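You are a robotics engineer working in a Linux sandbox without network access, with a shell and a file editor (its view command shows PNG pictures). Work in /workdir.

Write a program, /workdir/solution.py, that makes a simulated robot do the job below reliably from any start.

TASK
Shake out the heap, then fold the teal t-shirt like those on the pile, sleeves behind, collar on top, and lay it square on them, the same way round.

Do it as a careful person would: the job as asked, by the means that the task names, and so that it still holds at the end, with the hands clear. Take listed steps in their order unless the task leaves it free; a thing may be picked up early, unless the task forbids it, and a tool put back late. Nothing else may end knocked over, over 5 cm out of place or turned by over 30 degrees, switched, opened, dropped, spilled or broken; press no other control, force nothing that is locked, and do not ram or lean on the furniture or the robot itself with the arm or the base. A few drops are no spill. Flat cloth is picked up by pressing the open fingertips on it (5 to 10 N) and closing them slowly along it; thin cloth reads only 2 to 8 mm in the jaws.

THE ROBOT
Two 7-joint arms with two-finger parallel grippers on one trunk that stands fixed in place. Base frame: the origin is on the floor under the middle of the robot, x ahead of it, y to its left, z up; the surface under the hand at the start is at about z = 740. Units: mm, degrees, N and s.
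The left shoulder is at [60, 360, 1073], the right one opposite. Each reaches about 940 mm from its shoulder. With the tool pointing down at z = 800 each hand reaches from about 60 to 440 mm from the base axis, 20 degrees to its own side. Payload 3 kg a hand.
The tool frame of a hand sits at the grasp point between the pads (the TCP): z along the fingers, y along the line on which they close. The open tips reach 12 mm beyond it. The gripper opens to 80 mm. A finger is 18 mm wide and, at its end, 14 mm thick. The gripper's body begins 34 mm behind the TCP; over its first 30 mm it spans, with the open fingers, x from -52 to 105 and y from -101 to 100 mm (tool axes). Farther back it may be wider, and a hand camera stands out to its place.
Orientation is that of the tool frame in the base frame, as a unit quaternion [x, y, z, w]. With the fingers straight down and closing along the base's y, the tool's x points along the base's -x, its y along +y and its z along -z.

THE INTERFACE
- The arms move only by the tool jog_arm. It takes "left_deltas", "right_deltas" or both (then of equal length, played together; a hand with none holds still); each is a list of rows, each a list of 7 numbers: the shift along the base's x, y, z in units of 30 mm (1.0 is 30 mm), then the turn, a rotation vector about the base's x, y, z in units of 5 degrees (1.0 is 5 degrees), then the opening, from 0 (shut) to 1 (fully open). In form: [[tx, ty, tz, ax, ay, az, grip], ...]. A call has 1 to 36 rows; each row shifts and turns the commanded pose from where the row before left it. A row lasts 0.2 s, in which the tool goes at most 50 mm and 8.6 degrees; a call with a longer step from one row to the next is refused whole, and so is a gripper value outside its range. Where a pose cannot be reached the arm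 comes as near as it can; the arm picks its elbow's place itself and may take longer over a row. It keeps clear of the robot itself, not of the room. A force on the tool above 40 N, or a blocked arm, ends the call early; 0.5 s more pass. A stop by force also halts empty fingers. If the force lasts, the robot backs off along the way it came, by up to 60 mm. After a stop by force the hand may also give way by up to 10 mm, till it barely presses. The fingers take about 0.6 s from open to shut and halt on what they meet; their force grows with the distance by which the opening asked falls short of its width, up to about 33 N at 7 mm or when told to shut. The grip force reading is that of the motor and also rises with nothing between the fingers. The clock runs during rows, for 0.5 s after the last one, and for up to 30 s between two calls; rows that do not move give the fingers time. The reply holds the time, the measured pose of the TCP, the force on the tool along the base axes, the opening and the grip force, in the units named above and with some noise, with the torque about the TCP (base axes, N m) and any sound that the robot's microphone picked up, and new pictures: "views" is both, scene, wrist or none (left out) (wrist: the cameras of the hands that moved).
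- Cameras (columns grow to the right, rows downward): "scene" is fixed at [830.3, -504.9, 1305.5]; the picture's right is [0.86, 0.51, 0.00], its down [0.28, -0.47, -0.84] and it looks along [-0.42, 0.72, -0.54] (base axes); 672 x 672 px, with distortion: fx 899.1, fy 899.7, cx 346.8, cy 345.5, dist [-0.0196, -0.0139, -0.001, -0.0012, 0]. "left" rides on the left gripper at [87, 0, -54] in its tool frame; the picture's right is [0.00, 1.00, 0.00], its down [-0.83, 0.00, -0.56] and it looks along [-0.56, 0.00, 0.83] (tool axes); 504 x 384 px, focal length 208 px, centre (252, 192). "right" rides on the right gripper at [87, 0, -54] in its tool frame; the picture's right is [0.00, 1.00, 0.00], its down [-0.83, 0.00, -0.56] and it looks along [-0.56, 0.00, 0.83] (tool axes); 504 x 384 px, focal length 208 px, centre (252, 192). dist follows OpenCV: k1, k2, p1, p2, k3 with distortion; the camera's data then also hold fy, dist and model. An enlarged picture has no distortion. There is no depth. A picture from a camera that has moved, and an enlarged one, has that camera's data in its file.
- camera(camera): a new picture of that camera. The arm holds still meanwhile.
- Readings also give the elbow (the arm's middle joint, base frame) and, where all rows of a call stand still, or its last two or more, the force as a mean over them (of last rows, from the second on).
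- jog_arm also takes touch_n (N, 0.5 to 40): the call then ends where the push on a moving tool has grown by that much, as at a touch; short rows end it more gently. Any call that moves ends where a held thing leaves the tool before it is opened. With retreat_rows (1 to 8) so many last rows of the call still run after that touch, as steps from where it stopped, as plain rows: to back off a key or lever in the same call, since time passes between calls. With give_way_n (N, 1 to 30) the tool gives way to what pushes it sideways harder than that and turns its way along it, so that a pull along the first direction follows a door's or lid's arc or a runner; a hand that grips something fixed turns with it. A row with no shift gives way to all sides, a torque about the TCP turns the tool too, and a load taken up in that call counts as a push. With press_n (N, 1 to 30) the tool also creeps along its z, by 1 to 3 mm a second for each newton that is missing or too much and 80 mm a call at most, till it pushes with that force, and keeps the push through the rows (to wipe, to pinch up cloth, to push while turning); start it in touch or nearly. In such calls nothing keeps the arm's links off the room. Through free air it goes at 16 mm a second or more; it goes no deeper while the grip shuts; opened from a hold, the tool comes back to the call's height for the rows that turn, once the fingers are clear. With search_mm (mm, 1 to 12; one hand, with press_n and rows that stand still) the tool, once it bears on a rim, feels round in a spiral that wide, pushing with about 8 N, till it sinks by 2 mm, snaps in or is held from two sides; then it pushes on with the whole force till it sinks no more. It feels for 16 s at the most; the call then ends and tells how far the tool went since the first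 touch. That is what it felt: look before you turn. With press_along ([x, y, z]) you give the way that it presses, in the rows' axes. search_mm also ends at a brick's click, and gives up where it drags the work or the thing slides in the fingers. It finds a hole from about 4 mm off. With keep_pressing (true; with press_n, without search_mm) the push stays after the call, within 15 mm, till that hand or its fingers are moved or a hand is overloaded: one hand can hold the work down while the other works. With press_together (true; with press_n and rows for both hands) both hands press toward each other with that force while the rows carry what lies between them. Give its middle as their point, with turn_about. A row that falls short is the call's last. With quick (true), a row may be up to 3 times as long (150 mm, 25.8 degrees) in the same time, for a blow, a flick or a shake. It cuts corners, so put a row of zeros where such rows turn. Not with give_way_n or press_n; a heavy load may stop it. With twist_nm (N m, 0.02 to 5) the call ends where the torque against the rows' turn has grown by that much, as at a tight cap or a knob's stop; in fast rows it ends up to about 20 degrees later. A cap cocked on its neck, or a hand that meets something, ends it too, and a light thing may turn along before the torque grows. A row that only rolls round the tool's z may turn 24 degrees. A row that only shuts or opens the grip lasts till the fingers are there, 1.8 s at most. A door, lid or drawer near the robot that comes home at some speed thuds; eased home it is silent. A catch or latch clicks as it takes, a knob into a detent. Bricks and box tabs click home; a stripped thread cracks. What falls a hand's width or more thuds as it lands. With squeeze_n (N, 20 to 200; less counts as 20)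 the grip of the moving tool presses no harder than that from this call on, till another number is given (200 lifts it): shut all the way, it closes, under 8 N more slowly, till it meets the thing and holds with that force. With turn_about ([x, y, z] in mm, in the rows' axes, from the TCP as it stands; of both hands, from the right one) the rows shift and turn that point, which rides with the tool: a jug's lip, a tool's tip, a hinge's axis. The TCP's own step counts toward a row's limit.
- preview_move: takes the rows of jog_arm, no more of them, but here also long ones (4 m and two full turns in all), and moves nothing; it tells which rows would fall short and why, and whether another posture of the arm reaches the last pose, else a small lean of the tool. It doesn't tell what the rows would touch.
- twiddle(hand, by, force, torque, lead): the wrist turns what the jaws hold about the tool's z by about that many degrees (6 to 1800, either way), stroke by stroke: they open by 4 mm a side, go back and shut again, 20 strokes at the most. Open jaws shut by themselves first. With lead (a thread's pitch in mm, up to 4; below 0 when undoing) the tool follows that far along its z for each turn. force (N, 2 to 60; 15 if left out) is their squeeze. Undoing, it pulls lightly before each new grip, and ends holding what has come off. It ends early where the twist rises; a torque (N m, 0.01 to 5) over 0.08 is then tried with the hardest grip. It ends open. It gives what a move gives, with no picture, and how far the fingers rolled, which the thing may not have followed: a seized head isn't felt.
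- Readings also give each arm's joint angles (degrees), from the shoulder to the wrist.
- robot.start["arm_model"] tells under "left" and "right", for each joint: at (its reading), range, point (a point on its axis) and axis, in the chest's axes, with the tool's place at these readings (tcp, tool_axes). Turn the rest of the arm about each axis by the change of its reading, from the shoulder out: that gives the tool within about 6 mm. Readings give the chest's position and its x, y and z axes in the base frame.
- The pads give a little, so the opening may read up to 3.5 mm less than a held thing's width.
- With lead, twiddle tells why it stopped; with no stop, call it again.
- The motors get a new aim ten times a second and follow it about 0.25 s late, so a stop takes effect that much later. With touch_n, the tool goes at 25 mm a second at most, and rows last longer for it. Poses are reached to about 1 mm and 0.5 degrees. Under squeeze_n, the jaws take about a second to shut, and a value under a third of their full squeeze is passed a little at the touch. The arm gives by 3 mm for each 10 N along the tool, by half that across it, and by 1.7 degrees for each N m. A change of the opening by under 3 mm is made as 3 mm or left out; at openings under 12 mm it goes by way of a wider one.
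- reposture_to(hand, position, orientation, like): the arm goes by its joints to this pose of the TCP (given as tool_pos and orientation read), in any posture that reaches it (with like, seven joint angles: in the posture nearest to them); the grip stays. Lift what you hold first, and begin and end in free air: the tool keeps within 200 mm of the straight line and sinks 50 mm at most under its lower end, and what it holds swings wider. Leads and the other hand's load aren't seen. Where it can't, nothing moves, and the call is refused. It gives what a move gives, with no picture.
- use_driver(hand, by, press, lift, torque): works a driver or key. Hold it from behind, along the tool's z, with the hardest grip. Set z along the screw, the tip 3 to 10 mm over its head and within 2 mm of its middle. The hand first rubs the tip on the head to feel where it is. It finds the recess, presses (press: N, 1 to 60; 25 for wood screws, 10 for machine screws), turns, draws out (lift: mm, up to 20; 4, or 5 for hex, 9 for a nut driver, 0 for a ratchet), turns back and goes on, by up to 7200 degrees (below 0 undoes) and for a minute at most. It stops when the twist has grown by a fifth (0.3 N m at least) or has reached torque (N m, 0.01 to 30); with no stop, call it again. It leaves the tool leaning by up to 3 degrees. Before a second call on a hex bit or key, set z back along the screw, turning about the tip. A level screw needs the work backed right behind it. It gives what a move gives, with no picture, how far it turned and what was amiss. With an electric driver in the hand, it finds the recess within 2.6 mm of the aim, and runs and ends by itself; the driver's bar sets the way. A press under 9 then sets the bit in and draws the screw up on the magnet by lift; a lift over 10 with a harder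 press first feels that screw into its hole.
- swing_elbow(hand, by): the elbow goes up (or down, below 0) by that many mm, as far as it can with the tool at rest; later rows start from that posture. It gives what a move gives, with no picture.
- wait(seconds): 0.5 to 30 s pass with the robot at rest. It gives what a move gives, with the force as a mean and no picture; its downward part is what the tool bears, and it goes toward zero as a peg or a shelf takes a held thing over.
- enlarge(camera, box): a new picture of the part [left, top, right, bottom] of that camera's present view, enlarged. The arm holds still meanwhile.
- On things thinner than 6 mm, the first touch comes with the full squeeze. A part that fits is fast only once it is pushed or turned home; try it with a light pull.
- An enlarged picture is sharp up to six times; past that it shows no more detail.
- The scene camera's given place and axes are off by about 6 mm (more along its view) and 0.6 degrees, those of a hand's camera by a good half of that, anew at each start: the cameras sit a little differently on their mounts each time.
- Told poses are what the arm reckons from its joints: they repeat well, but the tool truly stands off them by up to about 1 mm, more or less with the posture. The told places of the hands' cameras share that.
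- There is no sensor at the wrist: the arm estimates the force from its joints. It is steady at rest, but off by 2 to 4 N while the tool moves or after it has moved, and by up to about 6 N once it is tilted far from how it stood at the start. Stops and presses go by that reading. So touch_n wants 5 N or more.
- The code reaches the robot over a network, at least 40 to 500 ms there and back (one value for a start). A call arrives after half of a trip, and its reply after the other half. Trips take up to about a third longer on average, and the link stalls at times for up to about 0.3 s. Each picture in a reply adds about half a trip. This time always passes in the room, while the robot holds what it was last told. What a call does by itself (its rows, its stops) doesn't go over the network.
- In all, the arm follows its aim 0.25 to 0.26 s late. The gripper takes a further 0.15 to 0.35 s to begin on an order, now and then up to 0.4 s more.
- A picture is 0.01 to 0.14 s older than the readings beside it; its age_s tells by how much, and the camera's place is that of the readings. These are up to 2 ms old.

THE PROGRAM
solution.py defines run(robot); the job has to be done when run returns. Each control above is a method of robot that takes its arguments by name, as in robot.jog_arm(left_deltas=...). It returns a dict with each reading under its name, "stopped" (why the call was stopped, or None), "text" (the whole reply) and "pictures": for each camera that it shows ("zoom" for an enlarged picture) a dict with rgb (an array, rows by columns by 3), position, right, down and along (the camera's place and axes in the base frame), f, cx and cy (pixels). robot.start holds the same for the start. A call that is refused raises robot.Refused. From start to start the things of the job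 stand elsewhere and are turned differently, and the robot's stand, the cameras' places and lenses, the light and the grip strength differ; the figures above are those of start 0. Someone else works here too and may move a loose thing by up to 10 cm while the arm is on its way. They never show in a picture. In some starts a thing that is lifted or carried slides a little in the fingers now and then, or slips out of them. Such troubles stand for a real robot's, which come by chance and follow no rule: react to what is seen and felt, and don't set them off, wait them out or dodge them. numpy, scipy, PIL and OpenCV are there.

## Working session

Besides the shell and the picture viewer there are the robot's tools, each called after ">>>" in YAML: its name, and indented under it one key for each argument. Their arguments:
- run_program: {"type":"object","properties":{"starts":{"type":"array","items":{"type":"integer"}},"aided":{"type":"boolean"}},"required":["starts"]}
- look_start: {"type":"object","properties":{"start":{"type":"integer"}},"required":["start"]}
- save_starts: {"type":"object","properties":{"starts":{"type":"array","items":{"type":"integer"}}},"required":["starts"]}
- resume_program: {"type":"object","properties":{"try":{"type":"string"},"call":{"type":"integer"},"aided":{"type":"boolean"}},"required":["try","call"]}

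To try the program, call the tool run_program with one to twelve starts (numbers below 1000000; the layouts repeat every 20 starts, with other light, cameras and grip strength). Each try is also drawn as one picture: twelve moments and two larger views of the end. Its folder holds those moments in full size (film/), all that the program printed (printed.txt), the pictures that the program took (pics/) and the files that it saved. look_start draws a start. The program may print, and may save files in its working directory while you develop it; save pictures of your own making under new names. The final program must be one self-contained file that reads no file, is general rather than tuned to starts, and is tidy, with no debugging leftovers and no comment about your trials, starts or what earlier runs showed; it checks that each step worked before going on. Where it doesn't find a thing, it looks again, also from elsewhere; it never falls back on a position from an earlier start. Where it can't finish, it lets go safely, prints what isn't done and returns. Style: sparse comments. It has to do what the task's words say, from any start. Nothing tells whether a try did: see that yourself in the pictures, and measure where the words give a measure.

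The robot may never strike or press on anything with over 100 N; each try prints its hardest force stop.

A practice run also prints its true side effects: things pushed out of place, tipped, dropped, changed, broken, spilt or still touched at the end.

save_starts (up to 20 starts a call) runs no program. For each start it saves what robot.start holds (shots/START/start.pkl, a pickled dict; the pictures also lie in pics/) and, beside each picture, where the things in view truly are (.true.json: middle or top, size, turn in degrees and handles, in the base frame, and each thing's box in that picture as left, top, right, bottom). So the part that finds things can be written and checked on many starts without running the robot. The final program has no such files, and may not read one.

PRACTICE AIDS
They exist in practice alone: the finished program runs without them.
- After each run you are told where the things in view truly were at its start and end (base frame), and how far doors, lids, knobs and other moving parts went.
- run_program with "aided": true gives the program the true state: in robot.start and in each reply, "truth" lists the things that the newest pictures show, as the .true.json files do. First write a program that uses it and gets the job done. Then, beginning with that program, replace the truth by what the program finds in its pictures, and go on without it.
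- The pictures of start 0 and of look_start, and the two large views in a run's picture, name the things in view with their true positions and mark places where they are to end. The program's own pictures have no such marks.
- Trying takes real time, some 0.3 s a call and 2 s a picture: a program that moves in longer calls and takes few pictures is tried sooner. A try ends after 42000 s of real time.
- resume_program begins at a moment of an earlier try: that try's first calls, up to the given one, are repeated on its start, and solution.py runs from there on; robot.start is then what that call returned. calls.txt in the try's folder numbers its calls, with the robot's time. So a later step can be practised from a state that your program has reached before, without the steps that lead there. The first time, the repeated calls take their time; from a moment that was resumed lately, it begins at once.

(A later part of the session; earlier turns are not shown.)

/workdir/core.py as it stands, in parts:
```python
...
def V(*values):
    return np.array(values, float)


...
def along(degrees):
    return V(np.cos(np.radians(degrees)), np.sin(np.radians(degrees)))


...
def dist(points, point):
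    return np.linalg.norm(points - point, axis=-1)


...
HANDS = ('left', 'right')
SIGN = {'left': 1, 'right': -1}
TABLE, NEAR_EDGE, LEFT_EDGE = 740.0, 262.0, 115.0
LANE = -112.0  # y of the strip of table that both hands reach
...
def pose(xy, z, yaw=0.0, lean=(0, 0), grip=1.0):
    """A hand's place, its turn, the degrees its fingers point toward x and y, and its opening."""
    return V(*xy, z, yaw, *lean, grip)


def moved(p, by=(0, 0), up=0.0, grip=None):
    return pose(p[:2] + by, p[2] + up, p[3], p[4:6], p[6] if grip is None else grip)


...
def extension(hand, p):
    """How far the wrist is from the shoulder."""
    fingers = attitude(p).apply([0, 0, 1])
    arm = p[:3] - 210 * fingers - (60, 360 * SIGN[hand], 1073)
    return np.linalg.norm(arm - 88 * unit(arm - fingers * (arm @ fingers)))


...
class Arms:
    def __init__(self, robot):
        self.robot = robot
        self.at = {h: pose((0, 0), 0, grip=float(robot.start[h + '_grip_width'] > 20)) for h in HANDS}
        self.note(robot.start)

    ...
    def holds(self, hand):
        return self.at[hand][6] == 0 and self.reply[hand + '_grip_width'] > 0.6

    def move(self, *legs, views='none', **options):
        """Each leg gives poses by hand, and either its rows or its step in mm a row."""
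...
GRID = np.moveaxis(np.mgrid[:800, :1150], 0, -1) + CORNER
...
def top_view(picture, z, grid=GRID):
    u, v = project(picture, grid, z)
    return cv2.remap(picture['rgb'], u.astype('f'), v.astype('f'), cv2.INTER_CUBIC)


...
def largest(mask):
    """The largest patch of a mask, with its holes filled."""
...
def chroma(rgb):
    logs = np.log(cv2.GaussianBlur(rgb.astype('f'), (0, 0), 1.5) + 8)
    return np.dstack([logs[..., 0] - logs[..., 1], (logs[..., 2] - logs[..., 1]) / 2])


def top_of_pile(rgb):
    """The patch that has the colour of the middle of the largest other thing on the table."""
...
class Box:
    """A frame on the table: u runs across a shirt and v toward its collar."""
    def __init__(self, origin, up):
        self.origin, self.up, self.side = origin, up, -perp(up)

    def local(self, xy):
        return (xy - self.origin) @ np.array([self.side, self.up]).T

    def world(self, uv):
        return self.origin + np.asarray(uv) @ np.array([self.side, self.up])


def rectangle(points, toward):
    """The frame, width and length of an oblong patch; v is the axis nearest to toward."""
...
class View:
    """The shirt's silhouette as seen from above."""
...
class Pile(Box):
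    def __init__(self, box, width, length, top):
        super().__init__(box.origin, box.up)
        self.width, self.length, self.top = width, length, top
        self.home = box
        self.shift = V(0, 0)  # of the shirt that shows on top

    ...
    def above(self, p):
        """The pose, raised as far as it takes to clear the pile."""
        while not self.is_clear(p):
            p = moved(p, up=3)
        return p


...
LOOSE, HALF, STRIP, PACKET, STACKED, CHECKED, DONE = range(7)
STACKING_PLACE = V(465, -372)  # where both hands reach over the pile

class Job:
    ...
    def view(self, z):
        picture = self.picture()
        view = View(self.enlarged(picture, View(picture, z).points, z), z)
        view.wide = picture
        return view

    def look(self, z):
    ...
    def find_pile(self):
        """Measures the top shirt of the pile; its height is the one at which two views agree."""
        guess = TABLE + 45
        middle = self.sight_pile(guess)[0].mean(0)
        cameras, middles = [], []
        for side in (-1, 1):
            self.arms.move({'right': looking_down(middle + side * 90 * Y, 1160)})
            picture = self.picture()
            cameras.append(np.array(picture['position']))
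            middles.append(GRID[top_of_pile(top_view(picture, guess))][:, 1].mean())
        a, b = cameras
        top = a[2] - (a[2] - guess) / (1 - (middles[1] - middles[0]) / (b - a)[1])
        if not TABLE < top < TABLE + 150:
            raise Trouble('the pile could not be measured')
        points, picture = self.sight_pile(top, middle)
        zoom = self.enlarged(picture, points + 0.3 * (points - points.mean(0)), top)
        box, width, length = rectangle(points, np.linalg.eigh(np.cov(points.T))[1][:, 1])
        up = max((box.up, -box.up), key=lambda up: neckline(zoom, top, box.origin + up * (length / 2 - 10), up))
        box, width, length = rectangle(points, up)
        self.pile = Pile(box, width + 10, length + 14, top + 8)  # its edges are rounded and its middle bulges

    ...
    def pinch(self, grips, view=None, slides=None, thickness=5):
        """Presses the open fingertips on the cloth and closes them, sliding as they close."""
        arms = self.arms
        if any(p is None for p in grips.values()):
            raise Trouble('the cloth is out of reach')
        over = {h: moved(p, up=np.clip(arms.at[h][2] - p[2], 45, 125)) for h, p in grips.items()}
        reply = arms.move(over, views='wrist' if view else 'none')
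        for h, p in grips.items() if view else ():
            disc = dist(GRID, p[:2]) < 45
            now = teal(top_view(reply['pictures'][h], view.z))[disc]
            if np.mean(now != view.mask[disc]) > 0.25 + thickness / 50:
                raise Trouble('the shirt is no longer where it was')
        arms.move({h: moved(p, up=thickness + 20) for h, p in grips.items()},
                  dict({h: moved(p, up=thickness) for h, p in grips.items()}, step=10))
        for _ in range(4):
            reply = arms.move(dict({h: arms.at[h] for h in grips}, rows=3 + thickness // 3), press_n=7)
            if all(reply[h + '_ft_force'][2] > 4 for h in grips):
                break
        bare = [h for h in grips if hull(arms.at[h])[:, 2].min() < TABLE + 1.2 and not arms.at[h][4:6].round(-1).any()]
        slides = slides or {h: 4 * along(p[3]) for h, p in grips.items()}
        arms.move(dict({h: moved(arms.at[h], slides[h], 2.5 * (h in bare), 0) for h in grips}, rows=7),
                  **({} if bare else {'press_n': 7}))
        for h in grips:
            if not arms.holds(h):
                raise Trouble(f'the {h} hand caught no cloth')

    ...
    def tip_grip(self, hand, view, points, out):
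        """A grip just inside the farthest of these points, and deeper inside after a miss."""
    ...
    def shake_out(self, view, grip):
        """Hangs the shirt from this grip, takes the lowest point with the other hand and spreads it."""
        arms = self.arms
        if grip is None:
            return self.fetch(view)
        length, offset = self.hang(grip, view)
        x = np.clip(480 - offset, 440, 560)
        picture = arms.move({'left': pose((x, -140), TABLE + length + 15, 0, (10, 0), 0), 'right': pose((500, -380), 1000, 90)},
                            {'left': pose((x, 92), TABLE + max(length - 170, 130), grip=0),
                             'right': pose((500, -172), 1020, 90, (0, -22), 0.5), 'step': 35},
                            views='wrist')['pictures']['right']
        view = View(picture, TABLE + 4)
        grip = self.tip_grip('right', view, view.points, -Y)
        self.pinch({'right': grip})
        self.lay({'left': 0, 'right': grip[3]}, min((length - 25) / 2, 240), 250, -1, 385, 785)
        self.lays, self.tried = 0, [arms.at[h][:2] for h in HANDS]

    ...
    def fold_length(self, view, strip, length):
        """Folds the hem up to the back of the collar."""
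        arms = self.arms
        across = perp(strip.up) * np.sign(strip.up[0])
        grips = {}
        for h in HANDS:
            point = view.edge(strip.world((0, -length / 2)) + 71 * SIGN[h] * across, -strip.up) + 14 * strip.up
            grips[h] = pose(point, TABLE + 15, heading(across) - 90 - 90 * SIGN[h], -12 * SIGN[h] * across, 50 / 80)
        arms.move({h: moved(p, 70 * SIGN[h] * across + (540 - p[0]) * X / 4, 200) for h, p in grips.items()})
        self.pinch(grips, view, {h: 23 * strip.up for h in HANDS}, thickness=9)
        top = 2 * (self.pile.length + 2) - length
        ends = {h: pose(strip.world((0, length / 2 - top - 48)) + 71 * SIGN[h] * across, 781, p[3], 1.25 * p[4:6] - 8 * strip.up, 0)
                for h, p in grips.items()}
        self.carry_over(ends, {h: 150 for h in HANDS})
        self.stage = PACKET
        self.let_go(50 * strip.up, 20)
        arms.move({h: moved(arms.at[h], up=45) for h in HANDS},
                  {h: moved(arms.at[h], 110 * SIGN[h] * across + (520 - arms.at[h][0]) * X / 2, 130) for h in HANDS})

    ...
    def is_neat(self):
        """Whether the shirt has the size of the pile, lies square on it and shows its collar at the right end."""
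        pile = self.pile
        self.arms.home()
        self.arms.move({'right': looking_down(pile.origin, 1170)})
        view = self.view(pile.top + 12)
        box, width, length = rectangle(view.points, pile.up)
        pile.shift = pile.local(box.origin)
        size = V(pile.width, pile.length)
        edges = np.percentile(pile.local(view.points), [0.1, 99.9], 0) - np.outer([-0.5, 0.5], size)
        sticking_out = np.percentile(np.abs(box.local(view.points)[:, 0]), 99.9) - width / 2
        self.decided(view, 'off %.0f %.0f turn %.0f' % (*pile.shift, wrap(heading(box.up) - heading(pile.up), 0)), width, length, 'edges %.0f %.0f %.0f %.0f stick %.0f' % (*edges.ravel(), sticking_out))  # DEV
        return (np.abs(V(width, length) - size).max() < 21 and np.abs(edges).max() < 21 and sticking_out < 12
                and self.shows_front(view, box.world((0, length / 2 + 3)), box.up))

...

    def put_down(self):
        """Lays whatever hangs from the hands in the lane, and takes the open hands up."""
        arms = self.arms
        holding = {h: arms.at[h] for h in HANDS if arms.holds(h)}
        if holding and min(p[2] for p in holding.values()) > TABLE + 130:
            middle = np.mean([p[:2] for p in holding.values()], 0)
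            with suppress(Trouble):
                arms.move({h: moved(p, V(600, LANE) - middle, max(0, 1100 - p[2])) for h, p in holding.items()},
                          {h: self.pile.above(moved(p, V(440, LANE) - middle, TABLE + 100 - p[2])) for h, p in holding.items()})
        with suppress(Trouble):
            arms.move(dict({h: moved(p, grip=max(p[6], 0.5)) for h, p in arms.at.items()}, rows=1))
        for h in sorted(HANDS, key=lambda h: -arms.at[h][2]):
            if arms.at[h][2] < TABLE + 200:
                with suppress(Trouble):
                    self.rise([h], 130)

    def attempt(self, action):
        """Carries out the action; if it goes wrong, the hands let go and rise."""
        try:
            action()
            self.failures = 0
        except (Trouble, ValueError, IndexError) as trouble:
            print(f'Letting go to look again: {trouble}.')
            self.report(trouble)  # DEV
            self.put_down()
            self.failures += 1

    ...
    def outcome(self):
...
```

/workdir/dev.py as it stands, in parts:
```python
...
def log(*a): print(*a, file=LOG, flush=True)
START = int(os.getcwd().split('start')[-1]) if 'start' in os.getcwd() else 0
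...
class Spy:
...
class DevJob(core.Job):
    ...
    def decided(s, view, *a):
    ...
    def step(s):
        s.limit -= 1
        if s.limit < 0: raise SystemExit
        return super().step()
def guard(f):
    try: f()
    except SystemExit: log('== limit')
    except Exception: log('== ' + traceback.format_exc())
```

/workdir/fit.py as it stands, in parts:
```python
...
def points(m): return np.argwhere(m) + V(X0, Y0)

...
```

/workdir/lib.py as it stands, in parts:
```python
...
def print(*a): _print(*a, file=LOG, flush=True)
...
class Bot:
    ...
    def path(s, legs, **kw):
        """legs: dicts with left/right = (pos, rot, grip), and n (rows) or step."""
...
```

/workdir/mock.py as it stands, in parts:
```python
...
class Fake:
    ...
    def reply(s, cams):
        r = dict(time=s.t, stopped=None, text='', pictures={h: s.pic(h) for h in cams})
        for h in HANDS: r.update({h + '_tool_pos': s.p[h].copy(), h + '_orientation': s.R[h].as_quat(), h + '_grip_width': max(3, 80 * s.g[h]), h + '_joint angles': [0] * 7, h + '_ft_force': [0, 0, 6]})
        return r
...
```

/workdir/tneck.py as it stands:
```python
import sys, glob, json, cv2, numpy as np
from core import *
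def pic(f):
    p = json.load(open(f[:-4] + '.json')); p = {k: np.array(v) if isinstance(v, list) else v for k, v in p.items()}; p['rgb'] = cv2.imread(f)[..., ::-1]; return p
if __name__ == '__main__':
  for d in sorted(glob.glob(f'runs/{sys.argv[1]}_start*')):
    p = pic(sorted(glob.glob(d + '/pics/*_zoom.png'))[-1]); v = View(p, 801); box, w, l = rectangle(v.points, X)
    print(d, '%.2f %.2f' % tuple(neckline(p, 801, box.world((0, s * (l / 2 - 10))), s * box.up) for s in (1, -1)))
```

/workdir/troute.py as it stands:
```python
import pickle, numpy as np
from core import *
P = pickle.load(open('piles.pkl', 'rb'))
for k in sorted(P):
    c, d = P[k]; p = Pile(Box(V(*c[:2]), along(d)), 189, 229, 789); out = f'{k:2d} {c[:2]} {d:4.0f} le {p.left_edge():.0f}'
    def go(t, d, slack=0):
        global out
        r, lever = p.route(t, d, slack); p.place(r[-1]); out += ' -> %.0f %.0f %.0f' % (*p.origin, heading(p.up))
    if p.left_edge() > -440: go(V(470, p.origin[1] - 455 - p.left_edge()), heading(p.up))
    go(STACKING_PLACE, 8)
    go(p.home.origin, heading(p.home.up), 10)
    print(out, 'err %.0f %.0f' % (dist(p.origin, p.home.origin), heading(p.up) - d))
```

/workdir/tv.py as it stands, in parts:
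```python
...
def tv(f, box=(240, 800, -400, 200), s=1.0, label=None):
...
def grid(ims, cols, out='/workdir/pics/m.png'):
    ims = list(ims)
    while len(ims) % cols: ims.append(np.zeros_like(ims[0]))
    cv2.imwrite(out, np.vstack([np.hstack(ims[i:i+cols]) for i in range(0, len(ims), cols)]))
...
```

```bash
cd /workdir; grep -h 'shake_out.pinch' runs/029_*/log.txt runs/032_*/log.txt runs/037_*/log.txt | awk -F'|' '{split($2,a," "); split($3,b," "); if (b[3]<760 && b[5]+0==0 && substr(b[5],2)+0<20) printf "%d,%d ", b[2], a[3]}'; echo; for s in 80 93 98 97; do grep '^== top0[567]' runs/037_start$s/log.txt; grep 'stack.pinch' runs/037_start$s/log.txt | head -6 | tail -2| cut -c1-110; done; python3 - <<'E'
from tv import *
import glob
ims=[]
for s in (80,93,98,97):
    for k in (5,7): ims.append(tv(f'runs/037_start{s}/top0{k}.png',(290,770,-250,20),1.1,f'{s}:{k}'))
grid(ims,8)
E
```

```text
-134,1005 -145,1044 -142,1058 -137,1055 -150,1050 -64,1006 -95,1038 -134,1033 -144,1004 -124,1066 -128,1062 -126,1072 -126,1046 -134,1059 -139,1053 -131,1068 -169,1042 -158,1000 -145,1073 -154,1052 -154,1057 -138,1026 -160,1053 -162,1006 -114,998 -137,1088 -125,1025 -162,997 -154,1065 -145,1057 -160,1003 -104,952 -146,1052 -121,1063 -100,1028 -106,1072 -162,1006 -172,1050 -121,1048 -178,1041 -142,1029 -173,1037 -138,1042 -141,1073 -164,1000 -94,870 -168,1060 -85,1046 -146,1069 -166,1010 -107,1000 -111,1009 -154,1056 -142,1070 -162,994 -162,1060 -118,976 -146,1054 -150,1071 -164,999 -162,1048 -164,1002 
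== top05 area 83 192.0 439.9
== top06 area 40 194.0 214.7
== top07 area 40 193.6 214.9
117 stack.pinch jog_ t=268(43) |514 -42 760 F7 w52.0 q18,115 |512 -179 758 F7 w51.8 q2,132
118 stack.pinch jog_ t=270(49) |491 -43 761 F8 w9.2 q19,119 |490 -178 761 F7 w9.0 q3,136
== top05 area 77 182.5 427.4
== top06 area 40 190.3 223.9
== top07 area 40 190.3 223.6
119 stack.pinch jog_ t=281(55) |486 -46 761 F6 w6.7 q18,119 |480 -183 758 F7 w8.1 q4,138
276 stack.pinch jog_ t=669(1) |514 -47 883 F2 w52.1 q16,117 |512 -186 883 F1 w52.1 q6,134 stops so far: 1, the
== top05 area 81 191.0 432.0
== top06 area 39 186.7 221.6
== top07 area 39 186.7 221.7
113 stack.pinch jog_ t=266(37) |520 -44 759 F9 w51.2 q16,113 |516 -180 758 F8 w51.8 q4,132
114 stack.pinch jog_ t=268(51) |497 -45 761 F9 w8.3 q18,117 |493 -180 759 F6 w7.8 q5,136
== top05 area 84 195.2 435.5
== top06 area 41 200.2 217.4
== top07 area 40 199.7 217.3
117 stack.pinch jog_ t=264(42) |518 -51 760 F7 w51.9 q17,113 |521 -188 758 F7 w52.1 q2,131
118 stack.pinch jog_ t=266(60) |495 -53 761 F8 w8.1 q18,117 |499 -188 760 F7 w8.6 q3,135
```

View /workdir/pics/m.png

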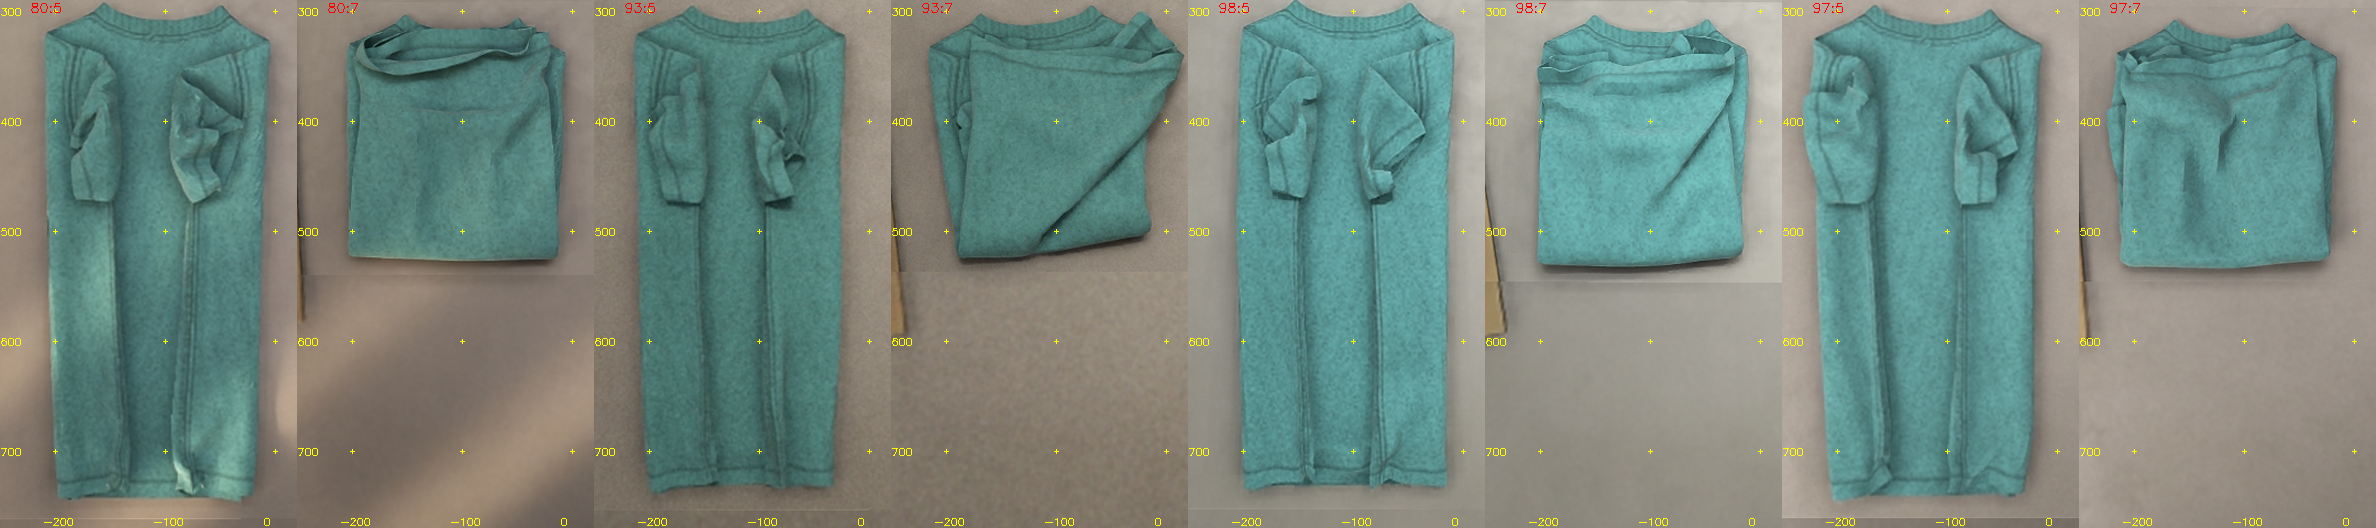

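```bash
cd /workdir; cp core.py core_v4.py; python3 - <<'E'
s=open('core.py').read()
def rep(a,b):
    global s
    assert s.count(a)==1,(a,s.count(a))
    s=s.replace(a,b)
rep('''        slides = slides or {h: 4 * along(p[3]) for h, p in grips.items()}
        arms.move(dict({h: moved(arms.at[h], slides[h], 2.5 * (h in bare), 0) for h in grips}, rows=7),
                  **({} if bare else {'press_n': 7}))
''','''        if bare:  # fingertips that straddle the cloth would judder on the table
            arms.move(dict({h: moved(arms.at[h], up=1 + 0.3 * reply[h + '_ft_force'][2]) for h in bare}, rows=2))
        slides = slides or {h: 4 * along(p[3]) for h, p in grips.items()}
        arms.move(dict({h: moved(arms.at[h], slides[h], grip=0) for h in grips}, rows=7), **({} if bare else {'press_n': 7}))
''')
rep("'right': pose((500, -380), 1000, 90)},","'right': pose((500, -430), 1000, 90)},")
rep("grip = self.tip_grip('right', view, view.points, -Y)\n        self.pinch({'right': grip})","grip = self.tip_grip('right', view, view.points[view.points[:, 1] < -75], -Y)\n        self.pinch({'right': grip})")
a=s.index("    def put_down(self):"); b=s.index("    def attempt(self, action):")
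s=s[:a]+'''    def clear_away(self, hands):
        """Opens these hands and takes them up together, then apart."""
        arms = self.arms
        lift = max(0, *(TABLE + 100 - arms.at[h][2] for h in hands))
        for up in (0, lift):
            with suppress(Trouble):
                arms.move({h: moved(arms.at[h], up=up, grip=max(arms.at[h][6], 0.5)) for h in hands})
        with suppress(Trouble):
            arms.move({h: moved(p, V((520 - p[0]) / 2, SIGN[h] * np.clip(380 - SIGN[h] * p[1], 0, 200)), np.clip(1000 - p[2], 0, 130))
                       for h, p in arms.at.items() if h in hands})

    def put_down(self):
        """Lays whatever hangs from the hands in the lane, and lets go."""
        arms = self.arms
        carrying = {h: p for h, p in arms.at.items() if arms.holds(h) and p[2] > TABLE + 130}
        if len(carrying) == 1:
            self.clear_away([h for h in HANDS if h not in carrying])
        if carrying:
            middle = np.mean([p[:2] for p in carrying.values()], 0)
            with suppress(Trouble):
                arms.move({h: moved(p, V(600, LANE) - middle, max(0, 1100 - p[2])) for h, p in carrying.items()},
                          {h: self.pile.above(moved(p, V(440, LANE) - middle, TABLE + 100 - p[2])) for h, p in carrying.items()})
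        self.clear_away(HANDS)

'''+s[b:]
rep("-12 * SIGN[h] * across, 50 / 80)\n","-12 * SIGN[h] * across + HEM_LEAN * strip.up, 50 / 80)\n")
rep("781, p[3], 1.25 * p[4:6] - 8 * strip.up, 0)","781, p[3], -15 * SIGN[h] * across - 8 * strip.up, 0)")
rep("STACKING_PLACE = V(465, -372)","HEM_LEAN = 8\nSTACKING_PLACE = V(465, -372)")
open('core.py','w').write(s)
E
python3 - <<'E'
from core import *
for L in (0,8,12):
  for x in (720,745):
    print(L,x,[round(extension(h,pose((x,-112+71*SIGN[h]),755,-90*SIGN[h],-12*SIGN[h]*Y-L*X))) for h in HANDS])
E
grep -n -B4 -A12 '== top05' runs/037_start93/log.txt | cut -c1-140 | head -24;  grep -n -B4 -A10 '== top05' runs/037_start80/log.txt | cut -c1-140 | head -24
```

```text
0 720 [674, 597]
0 745 [696, 621]
8 720 [697, 623]
8 745 [719, 648]
12 720 [710, 637]
12 745 [732, 662]
93-85 attempt.fold_side jog_ t=203(6) |480 198 871 F2 w38.9 q12,147 |716 -136 1015 F2 w27.7 q2,87
94-86 look.home jog_ t=209(5) |560 300 1081 F1 w78.1 q9,126 |581 -99 1157 F2 w79.8 q6,80
95-87 view.picture came T (731 -78 763) (725 -137 762) (386 -187 757) (439 -80 752) (309 -109 743) 0.54 top 778.0
96-88 view.enlarged enla
97:== top05 area 77 182.5 427.4
98-89 attempt.fold_length jog_ t=213(3) |674 25 954 F3 w49.6 q20,95 |678 -258 956 F1 w49.8 q10,110
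99-90 fold_length.pinch jog_ t=215(2) |718 -47 881 F2 w49.6 q17,72 |722 -188 880 F1 w49.8 q10,98
100-91 fold_length.pinch jog_ t=216(10) |718 -46 765 F3 w49.6 q16,68 |724 -188 764 F1 w49.8 q10,94
101-92 fold_length.pinch jog_ t=218(25) |718 -47 758 F5 w49.6 q16,67 |724 -186 757 F8 w49.8 q10,94
102-93 fold_length.pinch jog_ t=220(36) |696 -48 758 F8 w3.9 q16,75 |702 -186 757 F7 w5.3 q11,100
103-94 fold_length.carry_over jog_ t=225(85) |384 -47 778 F1 w3.9 q7,140 |383 -190 776 F2 w5.3 q22,148
104-95 fold_length.let_go jog_ t=228(52) |336 -47 828 F2 w28.0 q49,141 |336 -190 828 F3 w28.3 q23,164
105-96 attempt.fold_length jog_ t=230(28) |427 63 958 F2 w28.0 q73,139 |428 -299 958 F0 w28.3 q11,151
106-97 look.home jog_ t=233(2) |559 300 1080 F1 w79.8 q69,125 |580 -101 1158 F2 w80.1 q25,80
107-98 home.reposture repo t=236(2) |560 300 1080 F2 w79.8 q1,126 |580 -100 1158 F2 w80.1 q25,80
108-99 home.reposture repo t=237(1) |560 300 1080 F3 w79.8 q1,126 |581 -99 1158 F3 w80.1 q3,79
109-100 view.picture came T (304 -23 759) (323 -138 744) (387 -188 752) (430 -76 751) (306 -117 743) 0.3 top 784.0
91-83 attempt.fold_side jog_ t=191(13) |480 200 870 F3 w39.8 q2,147 |721 -136 1015 F2 w27.6 q2,85
92-84 look.home jog_ t=196(4) |560 299 1081 F2 w79.8 q0,126 |581 -100 1158 F2 w79.8 q7,80
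93-85 view.picture came T (739 -75 758) (734 -142 761) (426 -181 761) (416 -54 751) (319 -103 743) 0.56 top 777.0
94-86 view.enlarged enla
95:== top05 area 83 192.0 439.9
96-87 attempt.fold_length jog_ t=200(3) |683 31 956 F1 w49.9 q12,93 |680 -250 954 F1 w49.7 q11,109
97-88 fold_length.pinch jog_ t=202(3) |731 -38 881 F2 w49.9 q11,69 |728 -180 881 F1 w49.7 q11,96
98-89 fold_length.pinch jog_ t=204(18) |729 -38 763 F2 w49.9 q10,65 |728 -180 764 F1 w49.7 q11,93
99-90 fold_length.pinch jog_ t=206(26) |730 -40 757 F6 w49.9 q10,63 |729 -178 757 F4 w49.9 q11,92
100-91 fold_length.pinch jog_ t=208(29) |708 -41 757 F8 w7.1 q11,72 |706 -178 757 F7 w4.4 q11,98
101-92 fold_length.carry_over jog_ t=213(78) |369 -38 776 F4 w6.7 q8,144 |370 -180 777 F2 w4.4 q20,148
102-93 fold_length.let_go jog_ t=216(45) |319 -38 827 F1 w27.6 q48,145 |322 -179 828 F1 w28.3 q27,165
103-94 attempt.fold_length jog_ t=218(5) |419 72 957 F2 w27.6 q63,141 |419 -290 958 F1 w28.3 q13,152
104-95 look.home jog_ t=221(2) |559 300 1080 F2 w80.0 q61,126 |581 -100 1158 F2 w80.0 q26,80
105-96 home.reposture repo t=224(2) |560 300 1080 F3 w80.0 q0,126 |581 -100 1157 F2 w80.0 q26,80
```

```bash
cd /workdir; cat > rel.py <<'E'
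from dev import *
class J(DevJob):
    def carry_over(s, ends, heights):
        mv = s.arms.move
        def split(*legs):
            mv(*legs[:2], views='wrist'); mv(*legs[2:], views='wrist')
        s.arms.move = split
        try: super().carry_over(ends, heights)
        finally: s.arms.move = mv
    def let_go(s, *a):
        mv = s.arms.move
        def split(*legs):
            for l in legs: mv(l, views='wrist')
        s.arms.move = split
        try: super().let_go(*a)
        finally: s.arms.move = mv
def go(robot, cls=J):
    j = cls(Spy(robot)); j.pile = Pile(Box(V(484, -576), along(2)), 188, 228.6, 789); j.stage = STRIP; j.up = -X
    def f():
        j.step()
        v = j.look(TABLE + 20); box, w, l = rectangle(v.points, -X)
        u = box.local(v.points)[:, 0]
        j.decided(v, w, l, 'stick %.0f %.0f' % (np.percentile(u, 99.9) - w / 2, -np.percentile(u, 0.1) - w / 2), 'x %.0f %.0f' % tuple(np.percentile(v.points[:, 0], [0.2, 99.8])))
    guard(f)
E
cat > relv.py <<'E'
import sys, glob, cv2, numpy as np
rows=[]
for r in sys.argv[1:]:
    d=glob.glob(f'runs/{r}_start*')[0]
    L=sorted(glob.glob(d+'/pics/*_left.png'))[-5:]
    Z=sorted(glob.glob(d+'/pics/*_zoom.png'))[-2:]
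    for h,z in zip(('left','right'),Z):
        rows.append(np.hstack([cv2.resize(cv2.imread(f.replace('left',h))[90:384,80:424],(400,340),interpolation=cv2.INTER_CUBIC) for f in L]+[cv2.resize(cv2.imread(z),(450,340))]))
cv2.imwrite('pics/m.png',np.vstack(rows))
E
cat > solution.py <<'E'
import sys; sys.path.insert(0, '/workdir')
from rel import *
def run(robot): go(robot)
E
sed -n 84,90p runs/037_start93/calls.txt
```

```text
84 198.4 s jog_arm
85 202.6 s jog_arm
86 208.7 s jog_arm
87 208.8 s camera
88 208.9 s enlarge
89 212.7 s jog_arm
90 214.6 s jog_arm
```

>>> resume_program:
  try: "037_start93"
  call: 86
  aided: true

```text
start 93: the program ran to its end; ended at 240 s after 19 calls; force stops 0; side effects: none; picture: runs/038_start93/film.png
truly, at the start (base frame, mm): teal t-shirt middle [487.0, -159.0, 772.0], its own corners (two of the hem, then the upper outer ends) [[566.0, -154.0, 741.0], [494.0, -163.0, 741.0], [438.0, -61.0, 741.0], [542.0, -236.0, 741.0]], the middle of its top edge [403.0, -137.0, 745.0], 20% lying open; foam whipper leaflet middle [994.0, 430.0, 1193.0], turned -90.0 degrees; folded orange t-shirt middle [487.0, -576.0, 779.0], turned -89.0 degrees; folded yellow t-shirt middle [492.0, -570.0, 758.0], turned -91.0 degrees; beige laundry board middle [492.0, -571.0, 744.0], turned -90.0 degrees
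truly, at the end (base frame, mm): teal t-shirt middle [424.0, -116.0, 754.0], its own corners (two of the hem, then the upper outer ends) [[324.0, -99.0, 744.0], [327.0, -141.0, 745.0], [384.0, -187.0, 751.0], [440.0, -80.0, 751.0]], the middle of its top edge [310.0, -108.0, 742.0], 28% lying open
```

```bash
cd /workdir; cat runs/038_start93/log.txt | cut -c1-160; python3 relv.py 038
```

```text
1 look.home jog_ t=209(1) |560 300 1079 F3 w78.1 q9,126 |581 -100 1159 F3 w79.8 q6,79
2 view.picture came T (731 -78 763) (725 -137 762) (386 -187 757) (439 -80 752) (309 -109 743) 0.54 top 778.0
3 view.enlarged enla
== top00 area 77 183.0 427.9
4 fold_length jog_ t=214(2) |674 25 954 F4 w49.6 q20,87 |677 -258 954 F1 w49.8 q10,103
5 fold_length.pinch jog_ t=215(2) |719 -47 881 F2 w49.6 q18,61 |723 -188 879 F2 w49.8 q11,89
6 fold_length.pinch jog_ t=218(7) |718 -46 762 F3 w49.6 q17,56 |723 -188 764 F1 w49.8 q11,86
7 fold_length.pinch jog_ t=220(10) |717 -47 759 F8 w49.0 q17,55 |723 -187 759 F7 w48.7 q11,87
8 fold_length.pinch jog_ t=222(14) |693 -49 757 F6 w5.3 q18,65 |700 -186 756 F7 w8.4 q11,93
9 fold_length.carry_over jog_ t=223(18) |664 -48 845 F1 w5.3 q20,82 |668 -186 844 F2 w4.5 q14,105
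10 fold_length.carry_over jog_ t=227(49) |385 -48 781 F3 w5.0 q7,141 |386 -189 780 F2 w4.5 q22,148
11 fold_length.let_go jog_ t=228(13) |385 -48 781 F3 w28.0 q7,141 |386 -190 781 F1 w28.6 q21,148
12 fold_length.let_go jog_ t=230(14) |335 -48 786 F1 w28.0 q40,140 |336 -188 786 F3 w28.6 q23,161
13 fold_length.let_go jog_ t=231(10) |336 -47 832 F2 w28.0 q50,142 |336 -190 831 F3 w28.6 q22,164
14 fold_length jog_ t=233(3) |426 63 962 F1 w28.0 q74,138 |428 -300 961 F2 w28.6 q9,150
15 look.home jog_ t=236(3) |560 300 1080 F2 w80.1 q70,125 |581 -100 1158 F2 w80.1 q23,79
16 home.reposture repo t=239(2) |560 300 1080 F1 w80.1 q1,126 |581 -100 1158 F2 w80.1 q23,79
17 home.reposture repo t=240(1) |560 300 1080 F2 w80.1 q1,126 |581 -100 1158 F2 w80.1 q3,79
18 view.picture came T (324 -99 744) (327 -141 745) (384 -187 751) (440 -80 751) (310 -108 742) 0.28 top 783.0
19 view.enlarged enla
== top01 area 38 181.1 214.6 stick 2 2 x 307 522
```

View /workdir/pics/m.png

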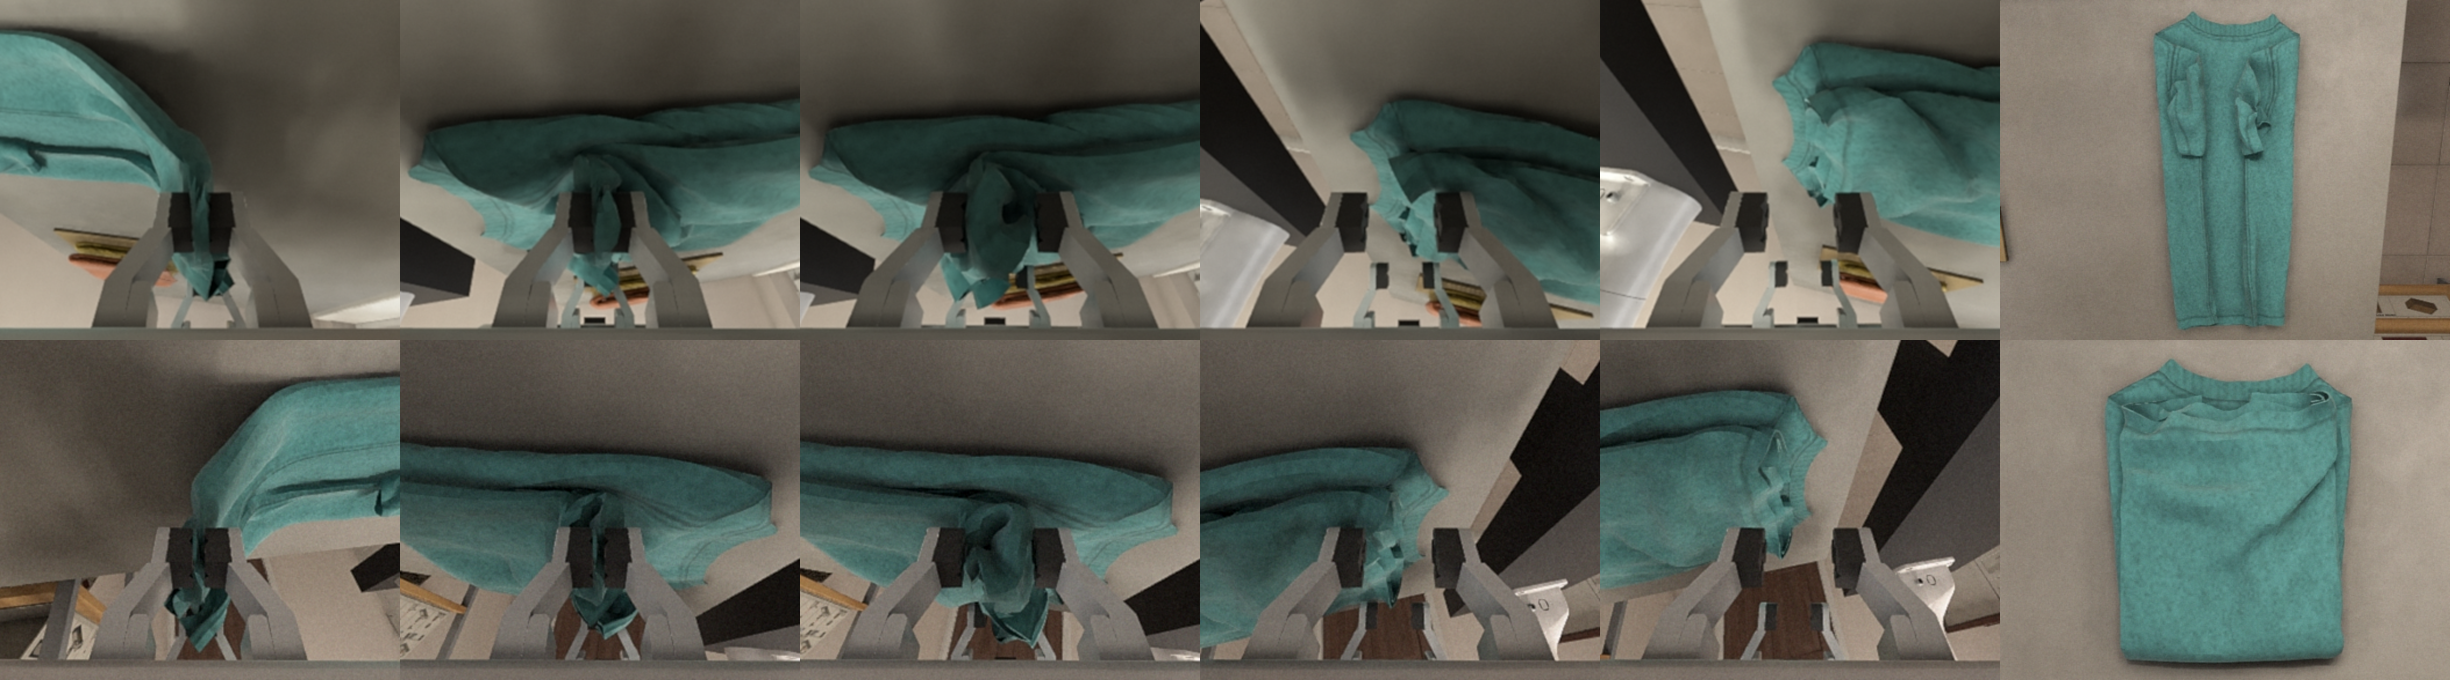

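```bash
cd /workdir; grep -h 'TROUBLE' runs/02[6-9]*/log.txt runs/03*/log.txt | cut -c1-70 | sort | uniq -c | sort -rn; python3 - <<'E'
import glob, cv2, numpy as np, re
from core import *
from tneck import pic
for d in sorted(glob.glob('runs/032_start*')+glob.glob('runs/037_start*')):
    R=sorted(glob.glob(f'{d}/pics/*_right.png')); Z=sorted(glob.glob(f'{d}/pics/*_zoom.png'))
    first=[f for f in R if f[-13:-10]<Z[0][-12:-9]][-1]
    top=float(re.search(r'top ([\d.]+)',[l for l in open(d+'/log.txt') if l.startswith('== pile')][0])[1])
    rgb=top_view(pic(first),top-8); m=top_of_pile(rgb); col=np.median(chroma(rgb)[m],0); spread=np.percentile(dist(chroma(rgb)[m],col),90)
    last=[f for f in R if abs(pic(f)['position'][2]-1170)<5][-1]; p=pic(last)
    v=View(p,top+12); box,w,l=rectangle(v.points,X)
    c=chroma(top_view(p,top)); out=(np.abs(box.local(GRID))-V(w,l)/2).max(-1)
    D=dist(c,col)
    print(d[5:],col.round(2),'%.2f'%spread,[ (int(largest((D<t)&(out>20)&(out<120)).sum())) for t in (.1,.13,.17,.22)], 'board min dist %.2f'%np.percentile(D[(out>8)&(out<120)],1))
E
```

```text
     21 == TROUBLE the cloth is out of reach
     11 == TROUBLE the left hand fell short
      7 == TROUBLE the shirt does not lie neatly on the pile
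      3 == TROUBLE the pile is not in sight
      1 == TROUBLE the shirt does not hang where it should
      1 == TROUBLE the right hand fell short
      1 == TROUBLE move stopped: stopped in row 4 (left hand): the held thing 
      1 == TROUBLE move stopped: stopped in row 1 (right hand): the force on t
      1 == TROUBLE move stopped: stopped in row 1 (left hand): the force on th
032_start61 [ 0.49 -0.19] 0.02 [0, 0, 0, 0] board min dist 0.36
032_start63 [ 0.45 -0.19] 0.02 [0, 0, 0, 0] board min dist 0.33
032_start66 [ 0.49 -0.22] 0.03 [0, 0, 0, 0] board min dist 0.32
032_start67 [ 0.45 -0.21] 0.03 [0, 0, 0, 0] board min dist 0.36
032_start68 [ 0.48 -0.2 ] 0.03 [0, 0, 0, 0] board min dist 0.32
032_start70 [ 0.48 -0.21] 0.03 [0, 0, 0, 0] board min dist 0.34
032_start71 [ 0.44 -0.19] 0.06 [0, 0, 0, 0] board min dist 0.35
032_start72 [ 0.49 -0.2 ] 0.03 [0, 0, 0, 0] board min dist 0.34
032_start73 [ 0.51 -0.22] 0.02 [0, 0, 0, 0] board min dist 0.35
032_start75 [ 0.48 -0.24] 0.05 [0, 0, 0, 0] board min dist 0.35
032_start76 [ 0.45 -0.18] 0.03 [0, 0, 0, 0] board min dist 0.34
032_start79 [ 0.58 -0.27] 0.03 [595, 674, 778, 900] board min dist 0.05
037_start80 [ 0.55 -0.22] 0.02 [0, 0, 0, 0] board min dist 0.32
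037_start82 [ 0.49 -0.19] 0.03 [0, 0, 0, 0] board min dist 0.34
037_start84 [ 0.52 -0.22] 0.04 [0, 0, 0, 0] board min dist 0.29
037_start85 [ 0.49 -0.22] 0.02 [0, 0, 0, 0] board min dist 0.35
037_start87 [ 0.54 -0.2 ] 0.03 [0, 0, 0, 0] board min dist 0.36
037_start89 [ 0.45 -0.21] 0.04 [0, 0, 0, 0] board min dist 0.34
037_start91 [ 0.47 -0.18] 0.02 [0, 0, 0, 0] board min dist 0.34
037_start93 [ 0.52 -0.2 ] 0.03 [0, 0, 0, 0] board min dist 0.33
037_start94 [ 0.49 -0.2 ] 0.02 [0, 0, 0, 0] board min dist 0.32
037_start97 [ 0.49 -0.19] 0.02 [0, 0, 0, 0] board min dist 0.35
037_start98 [ 0.47 -0.18] 0.02 [0, 0, 0, 0] board min dist 0.39
037_start99 [ 0.53 -0.2 ] 0.03 [0, 0, 0, 0] board min dist 0.35
```

```bash
cd /workdir; python3 - <<'E'
import glob,re
for d in sorted(glob.glob('runs/029_*')+glob.glob('runs/032_*')+glob.glob('runs/037_*')):
    L=open(d+'/log.txt').read(); a=re.search(r'== pile (\S+) (\S+)',L); b=re.findall(r'aim (\S+) (\S+) ',L)
    e=max(abs(float(a[1])-float(b[-1][0])),abs(float(a[2])-float(b[-1][1])))
    if e>2: print(d,a[0],b[-1])
s=open('core.py').read()
def rep(a,b):
    global s
    assert s.count(a)==1,(a,s.count(a))
    s=s.replace(a,b)
rep("HEM_LEAN = 8\n","")
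rep("-12 * SIGN[h] * across + HEM_LEAN * strip.up, 50 / 80)\n","8 * strip.up - 15 * SIGN[h] * across, 50 / 80)\n")
rep('''        """Folds the hem up to the back of the collar."""''','''        """Folds the hem up to the back of the collar; the hands lean so that the outer fingers get behind every layer."""''')
rep('''        ends = {h: pose(strip.world((0, length / 2 - top - 48)) + 71 * SIGN[h] * across, 781, p[3], -15 * SIGN[h] * across - 8 * strip.up, 0)
''','''        ends = {h: pose(strip.world((0, length / 2 - top - 52)) + 71 * SIGN[h] * across, 780, p[3], p[4:6] - 16 * strip.up, 0)
''')
rep('''    def __init__(self, box, width, length, top):
        super().__init__(box.origin, box.up)
        self.width, self.length, self.top = width, length, top
''','''    def __init__(self, box, width, length, top, colour):
        super().__init__(box.origin, box.up)
        self.width, self.length, self.top, self.colour = width, length, top, colour
''')
rep('''        self.pile = Pile(box, width + 10, length + 14, top + 8)  # its edges''','''        colour = np.median(chroma(top_view(picture, top))[dist(GRID, box.origin) < 60], 0)
        self.pile = Pile(box, width + 10, length + 14, top + 8, colour)  # its edges''')
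rep('''        self.decided(view, 'off %.0f''','''        beyond = (np.abs(box.local(GRID)) - V(width, length) / 2).max(-1)
        uncovered = largest((dist(chroma(top_view(view.wide, pile.top)), pile.colour) < 0.17) & (np.abs(beyond - 70) < 50))
        self.decided(view, 'off %.0f''')
rep('''        return (np.abs(V(width, length) - size).max() < 21 and np.abs(edges).max() < 21 and sticking_out < 12
                and self.shows_front''','''        return (np.abs([*(V(width, length) - size), *edges.ravel()]).max() < 19 + 2 * self.poor_stacks
                and sticking_out < 11 + self.poor_stacks and uncovered.sum() < 300
                and self.shows_front''')
open('core.py','w').write(s)
E
sed -i 's/188, 228.6, 789)/188, 228.6, 789, V(.5,-.2))/' rel.py; sed -i 's/189, 229, 789)/189, 229, 789, 0)/' troute.py; sed -n 40,60p mock.py; D=/workdir/runs/037_start99; python3 mock.py $D/top0{0,1,2,3,4,5,6,7,8}.png 2>&1 | tail; grep '^==' /tmp/mock/log.txt | cut -c1-150 | head -30
```

```text
runs/032_start61 == pile 454.1 -557.6 ('465', '-372')
runs/032_start63 == pile 428.3 -493.4 ('465', '-372')
runs/032_start72 == pile 430.0 -538.9 ('465', '-372')
runs/032_start79 == pile 465.5 -567.6 ('470', '-572')
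            try: return super().step()
            finally: f.k += 1
        def locate_pile(s): return Box(s.pile.origin, s.pile.up)
    j = J(Spy(f)); j.limit = len(f.tops); j.stage = int(os.environ.get("STAGE", 0)); j.up = X * int(os.environ.get("UP", -1)); j.pile = Pile(Box(V(462, -572), along(5)), 189, 229, 789)
    guard(j.work); os.system("grep -A12 '^== Trace' log.txt; grep '^==' log.txt; tail -1 log.txt")
Traceback (most recent call last):
  File "/workdir/mock.py", line 43, in <module>
    j = J(Spy(f)); j.limit = len(f.tops); j.stage = int(os.environ.get("STAGE", 0)); j.up = X * int(os.environ.get("UP", -1)); j.pile = Pile(Box(V(462, -572), along(5)), 189, 229, 789)
                                                                                                                                        ~~~~^^^^^^^^^^^^^^^^^^^^^^^^^^^^^^^^^^^^^^^^^^^^
TypeError: Pile.__init__() missing 1 required positional argument: 'colour'
```

```bash
cd /workdir; sed -i 's/189, 229, 789)/189, 229, 789, V(.5,-.2))/' mock.py; D=/workdir/runs/037_start99; python3 mock.py $D/top0{0,1,2,3,4,5,6,7,8}.png 2>&1 | cut -c1-150 | tail -25; python3 - <<'E'
from core import *
for x in (720,745): print([round(extension(h,pose((x,-112+71*SIGN[h]),755,-90*SIGN[h],-15*SIGN[h]*Y-8*X))) for h in HANDS])
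E
cat > solution.py <<'E'
import sys; sys.path.insert(0, '/workdir')
from dev import *
class J(DevJob):
    def is_neat(s):
        r = super().is_neat(); log('== neat', r)
        return r and not (START in (103, 110) and s.poor_stacks == 0)
def run(robot):
    j = J(Spy(robot)); j.limit = 26; guard(j.work); log('==', j.outcome())
E
```

```text
== top00 area 28 fit inf o=-220,0 up=0 fold 90 -280 False False
== hang [435.  46.]
== top01 area 101 fit 0.056 o=269,-231 up=37 fold 49 100 False True
== top02 area 97 fit 0.077 o=664,-78 up=-173 fold -93 -297 True True
== top03 area 136 fit 0.055 o=730,-113 up=179 fold 90 -280 spread
== front False
== top04 area 106 fit 0.045 o=734,-109 up=178 fold -179 -85
== top05 area 72 173.1 419.7
== top06 area 34 168.0 211.0
== slid to 465 -372 dir 8 (aim 465 -372 8) []
== top07 area 34 168.0 211.9
== swing 0.7 sides 120 -118 w 3.0 3.0 None
== top08 area 30 off 0 -2 turn 1 161.8 196.8 edges 6 14 -10 -16 stick 6
== TROUBLE the shirt does not lie neatly on the pile
== limit
== limit
Letting go to look again: the shirt does not lie neatly on the pile.
[693, 622]
[715, 646]
```

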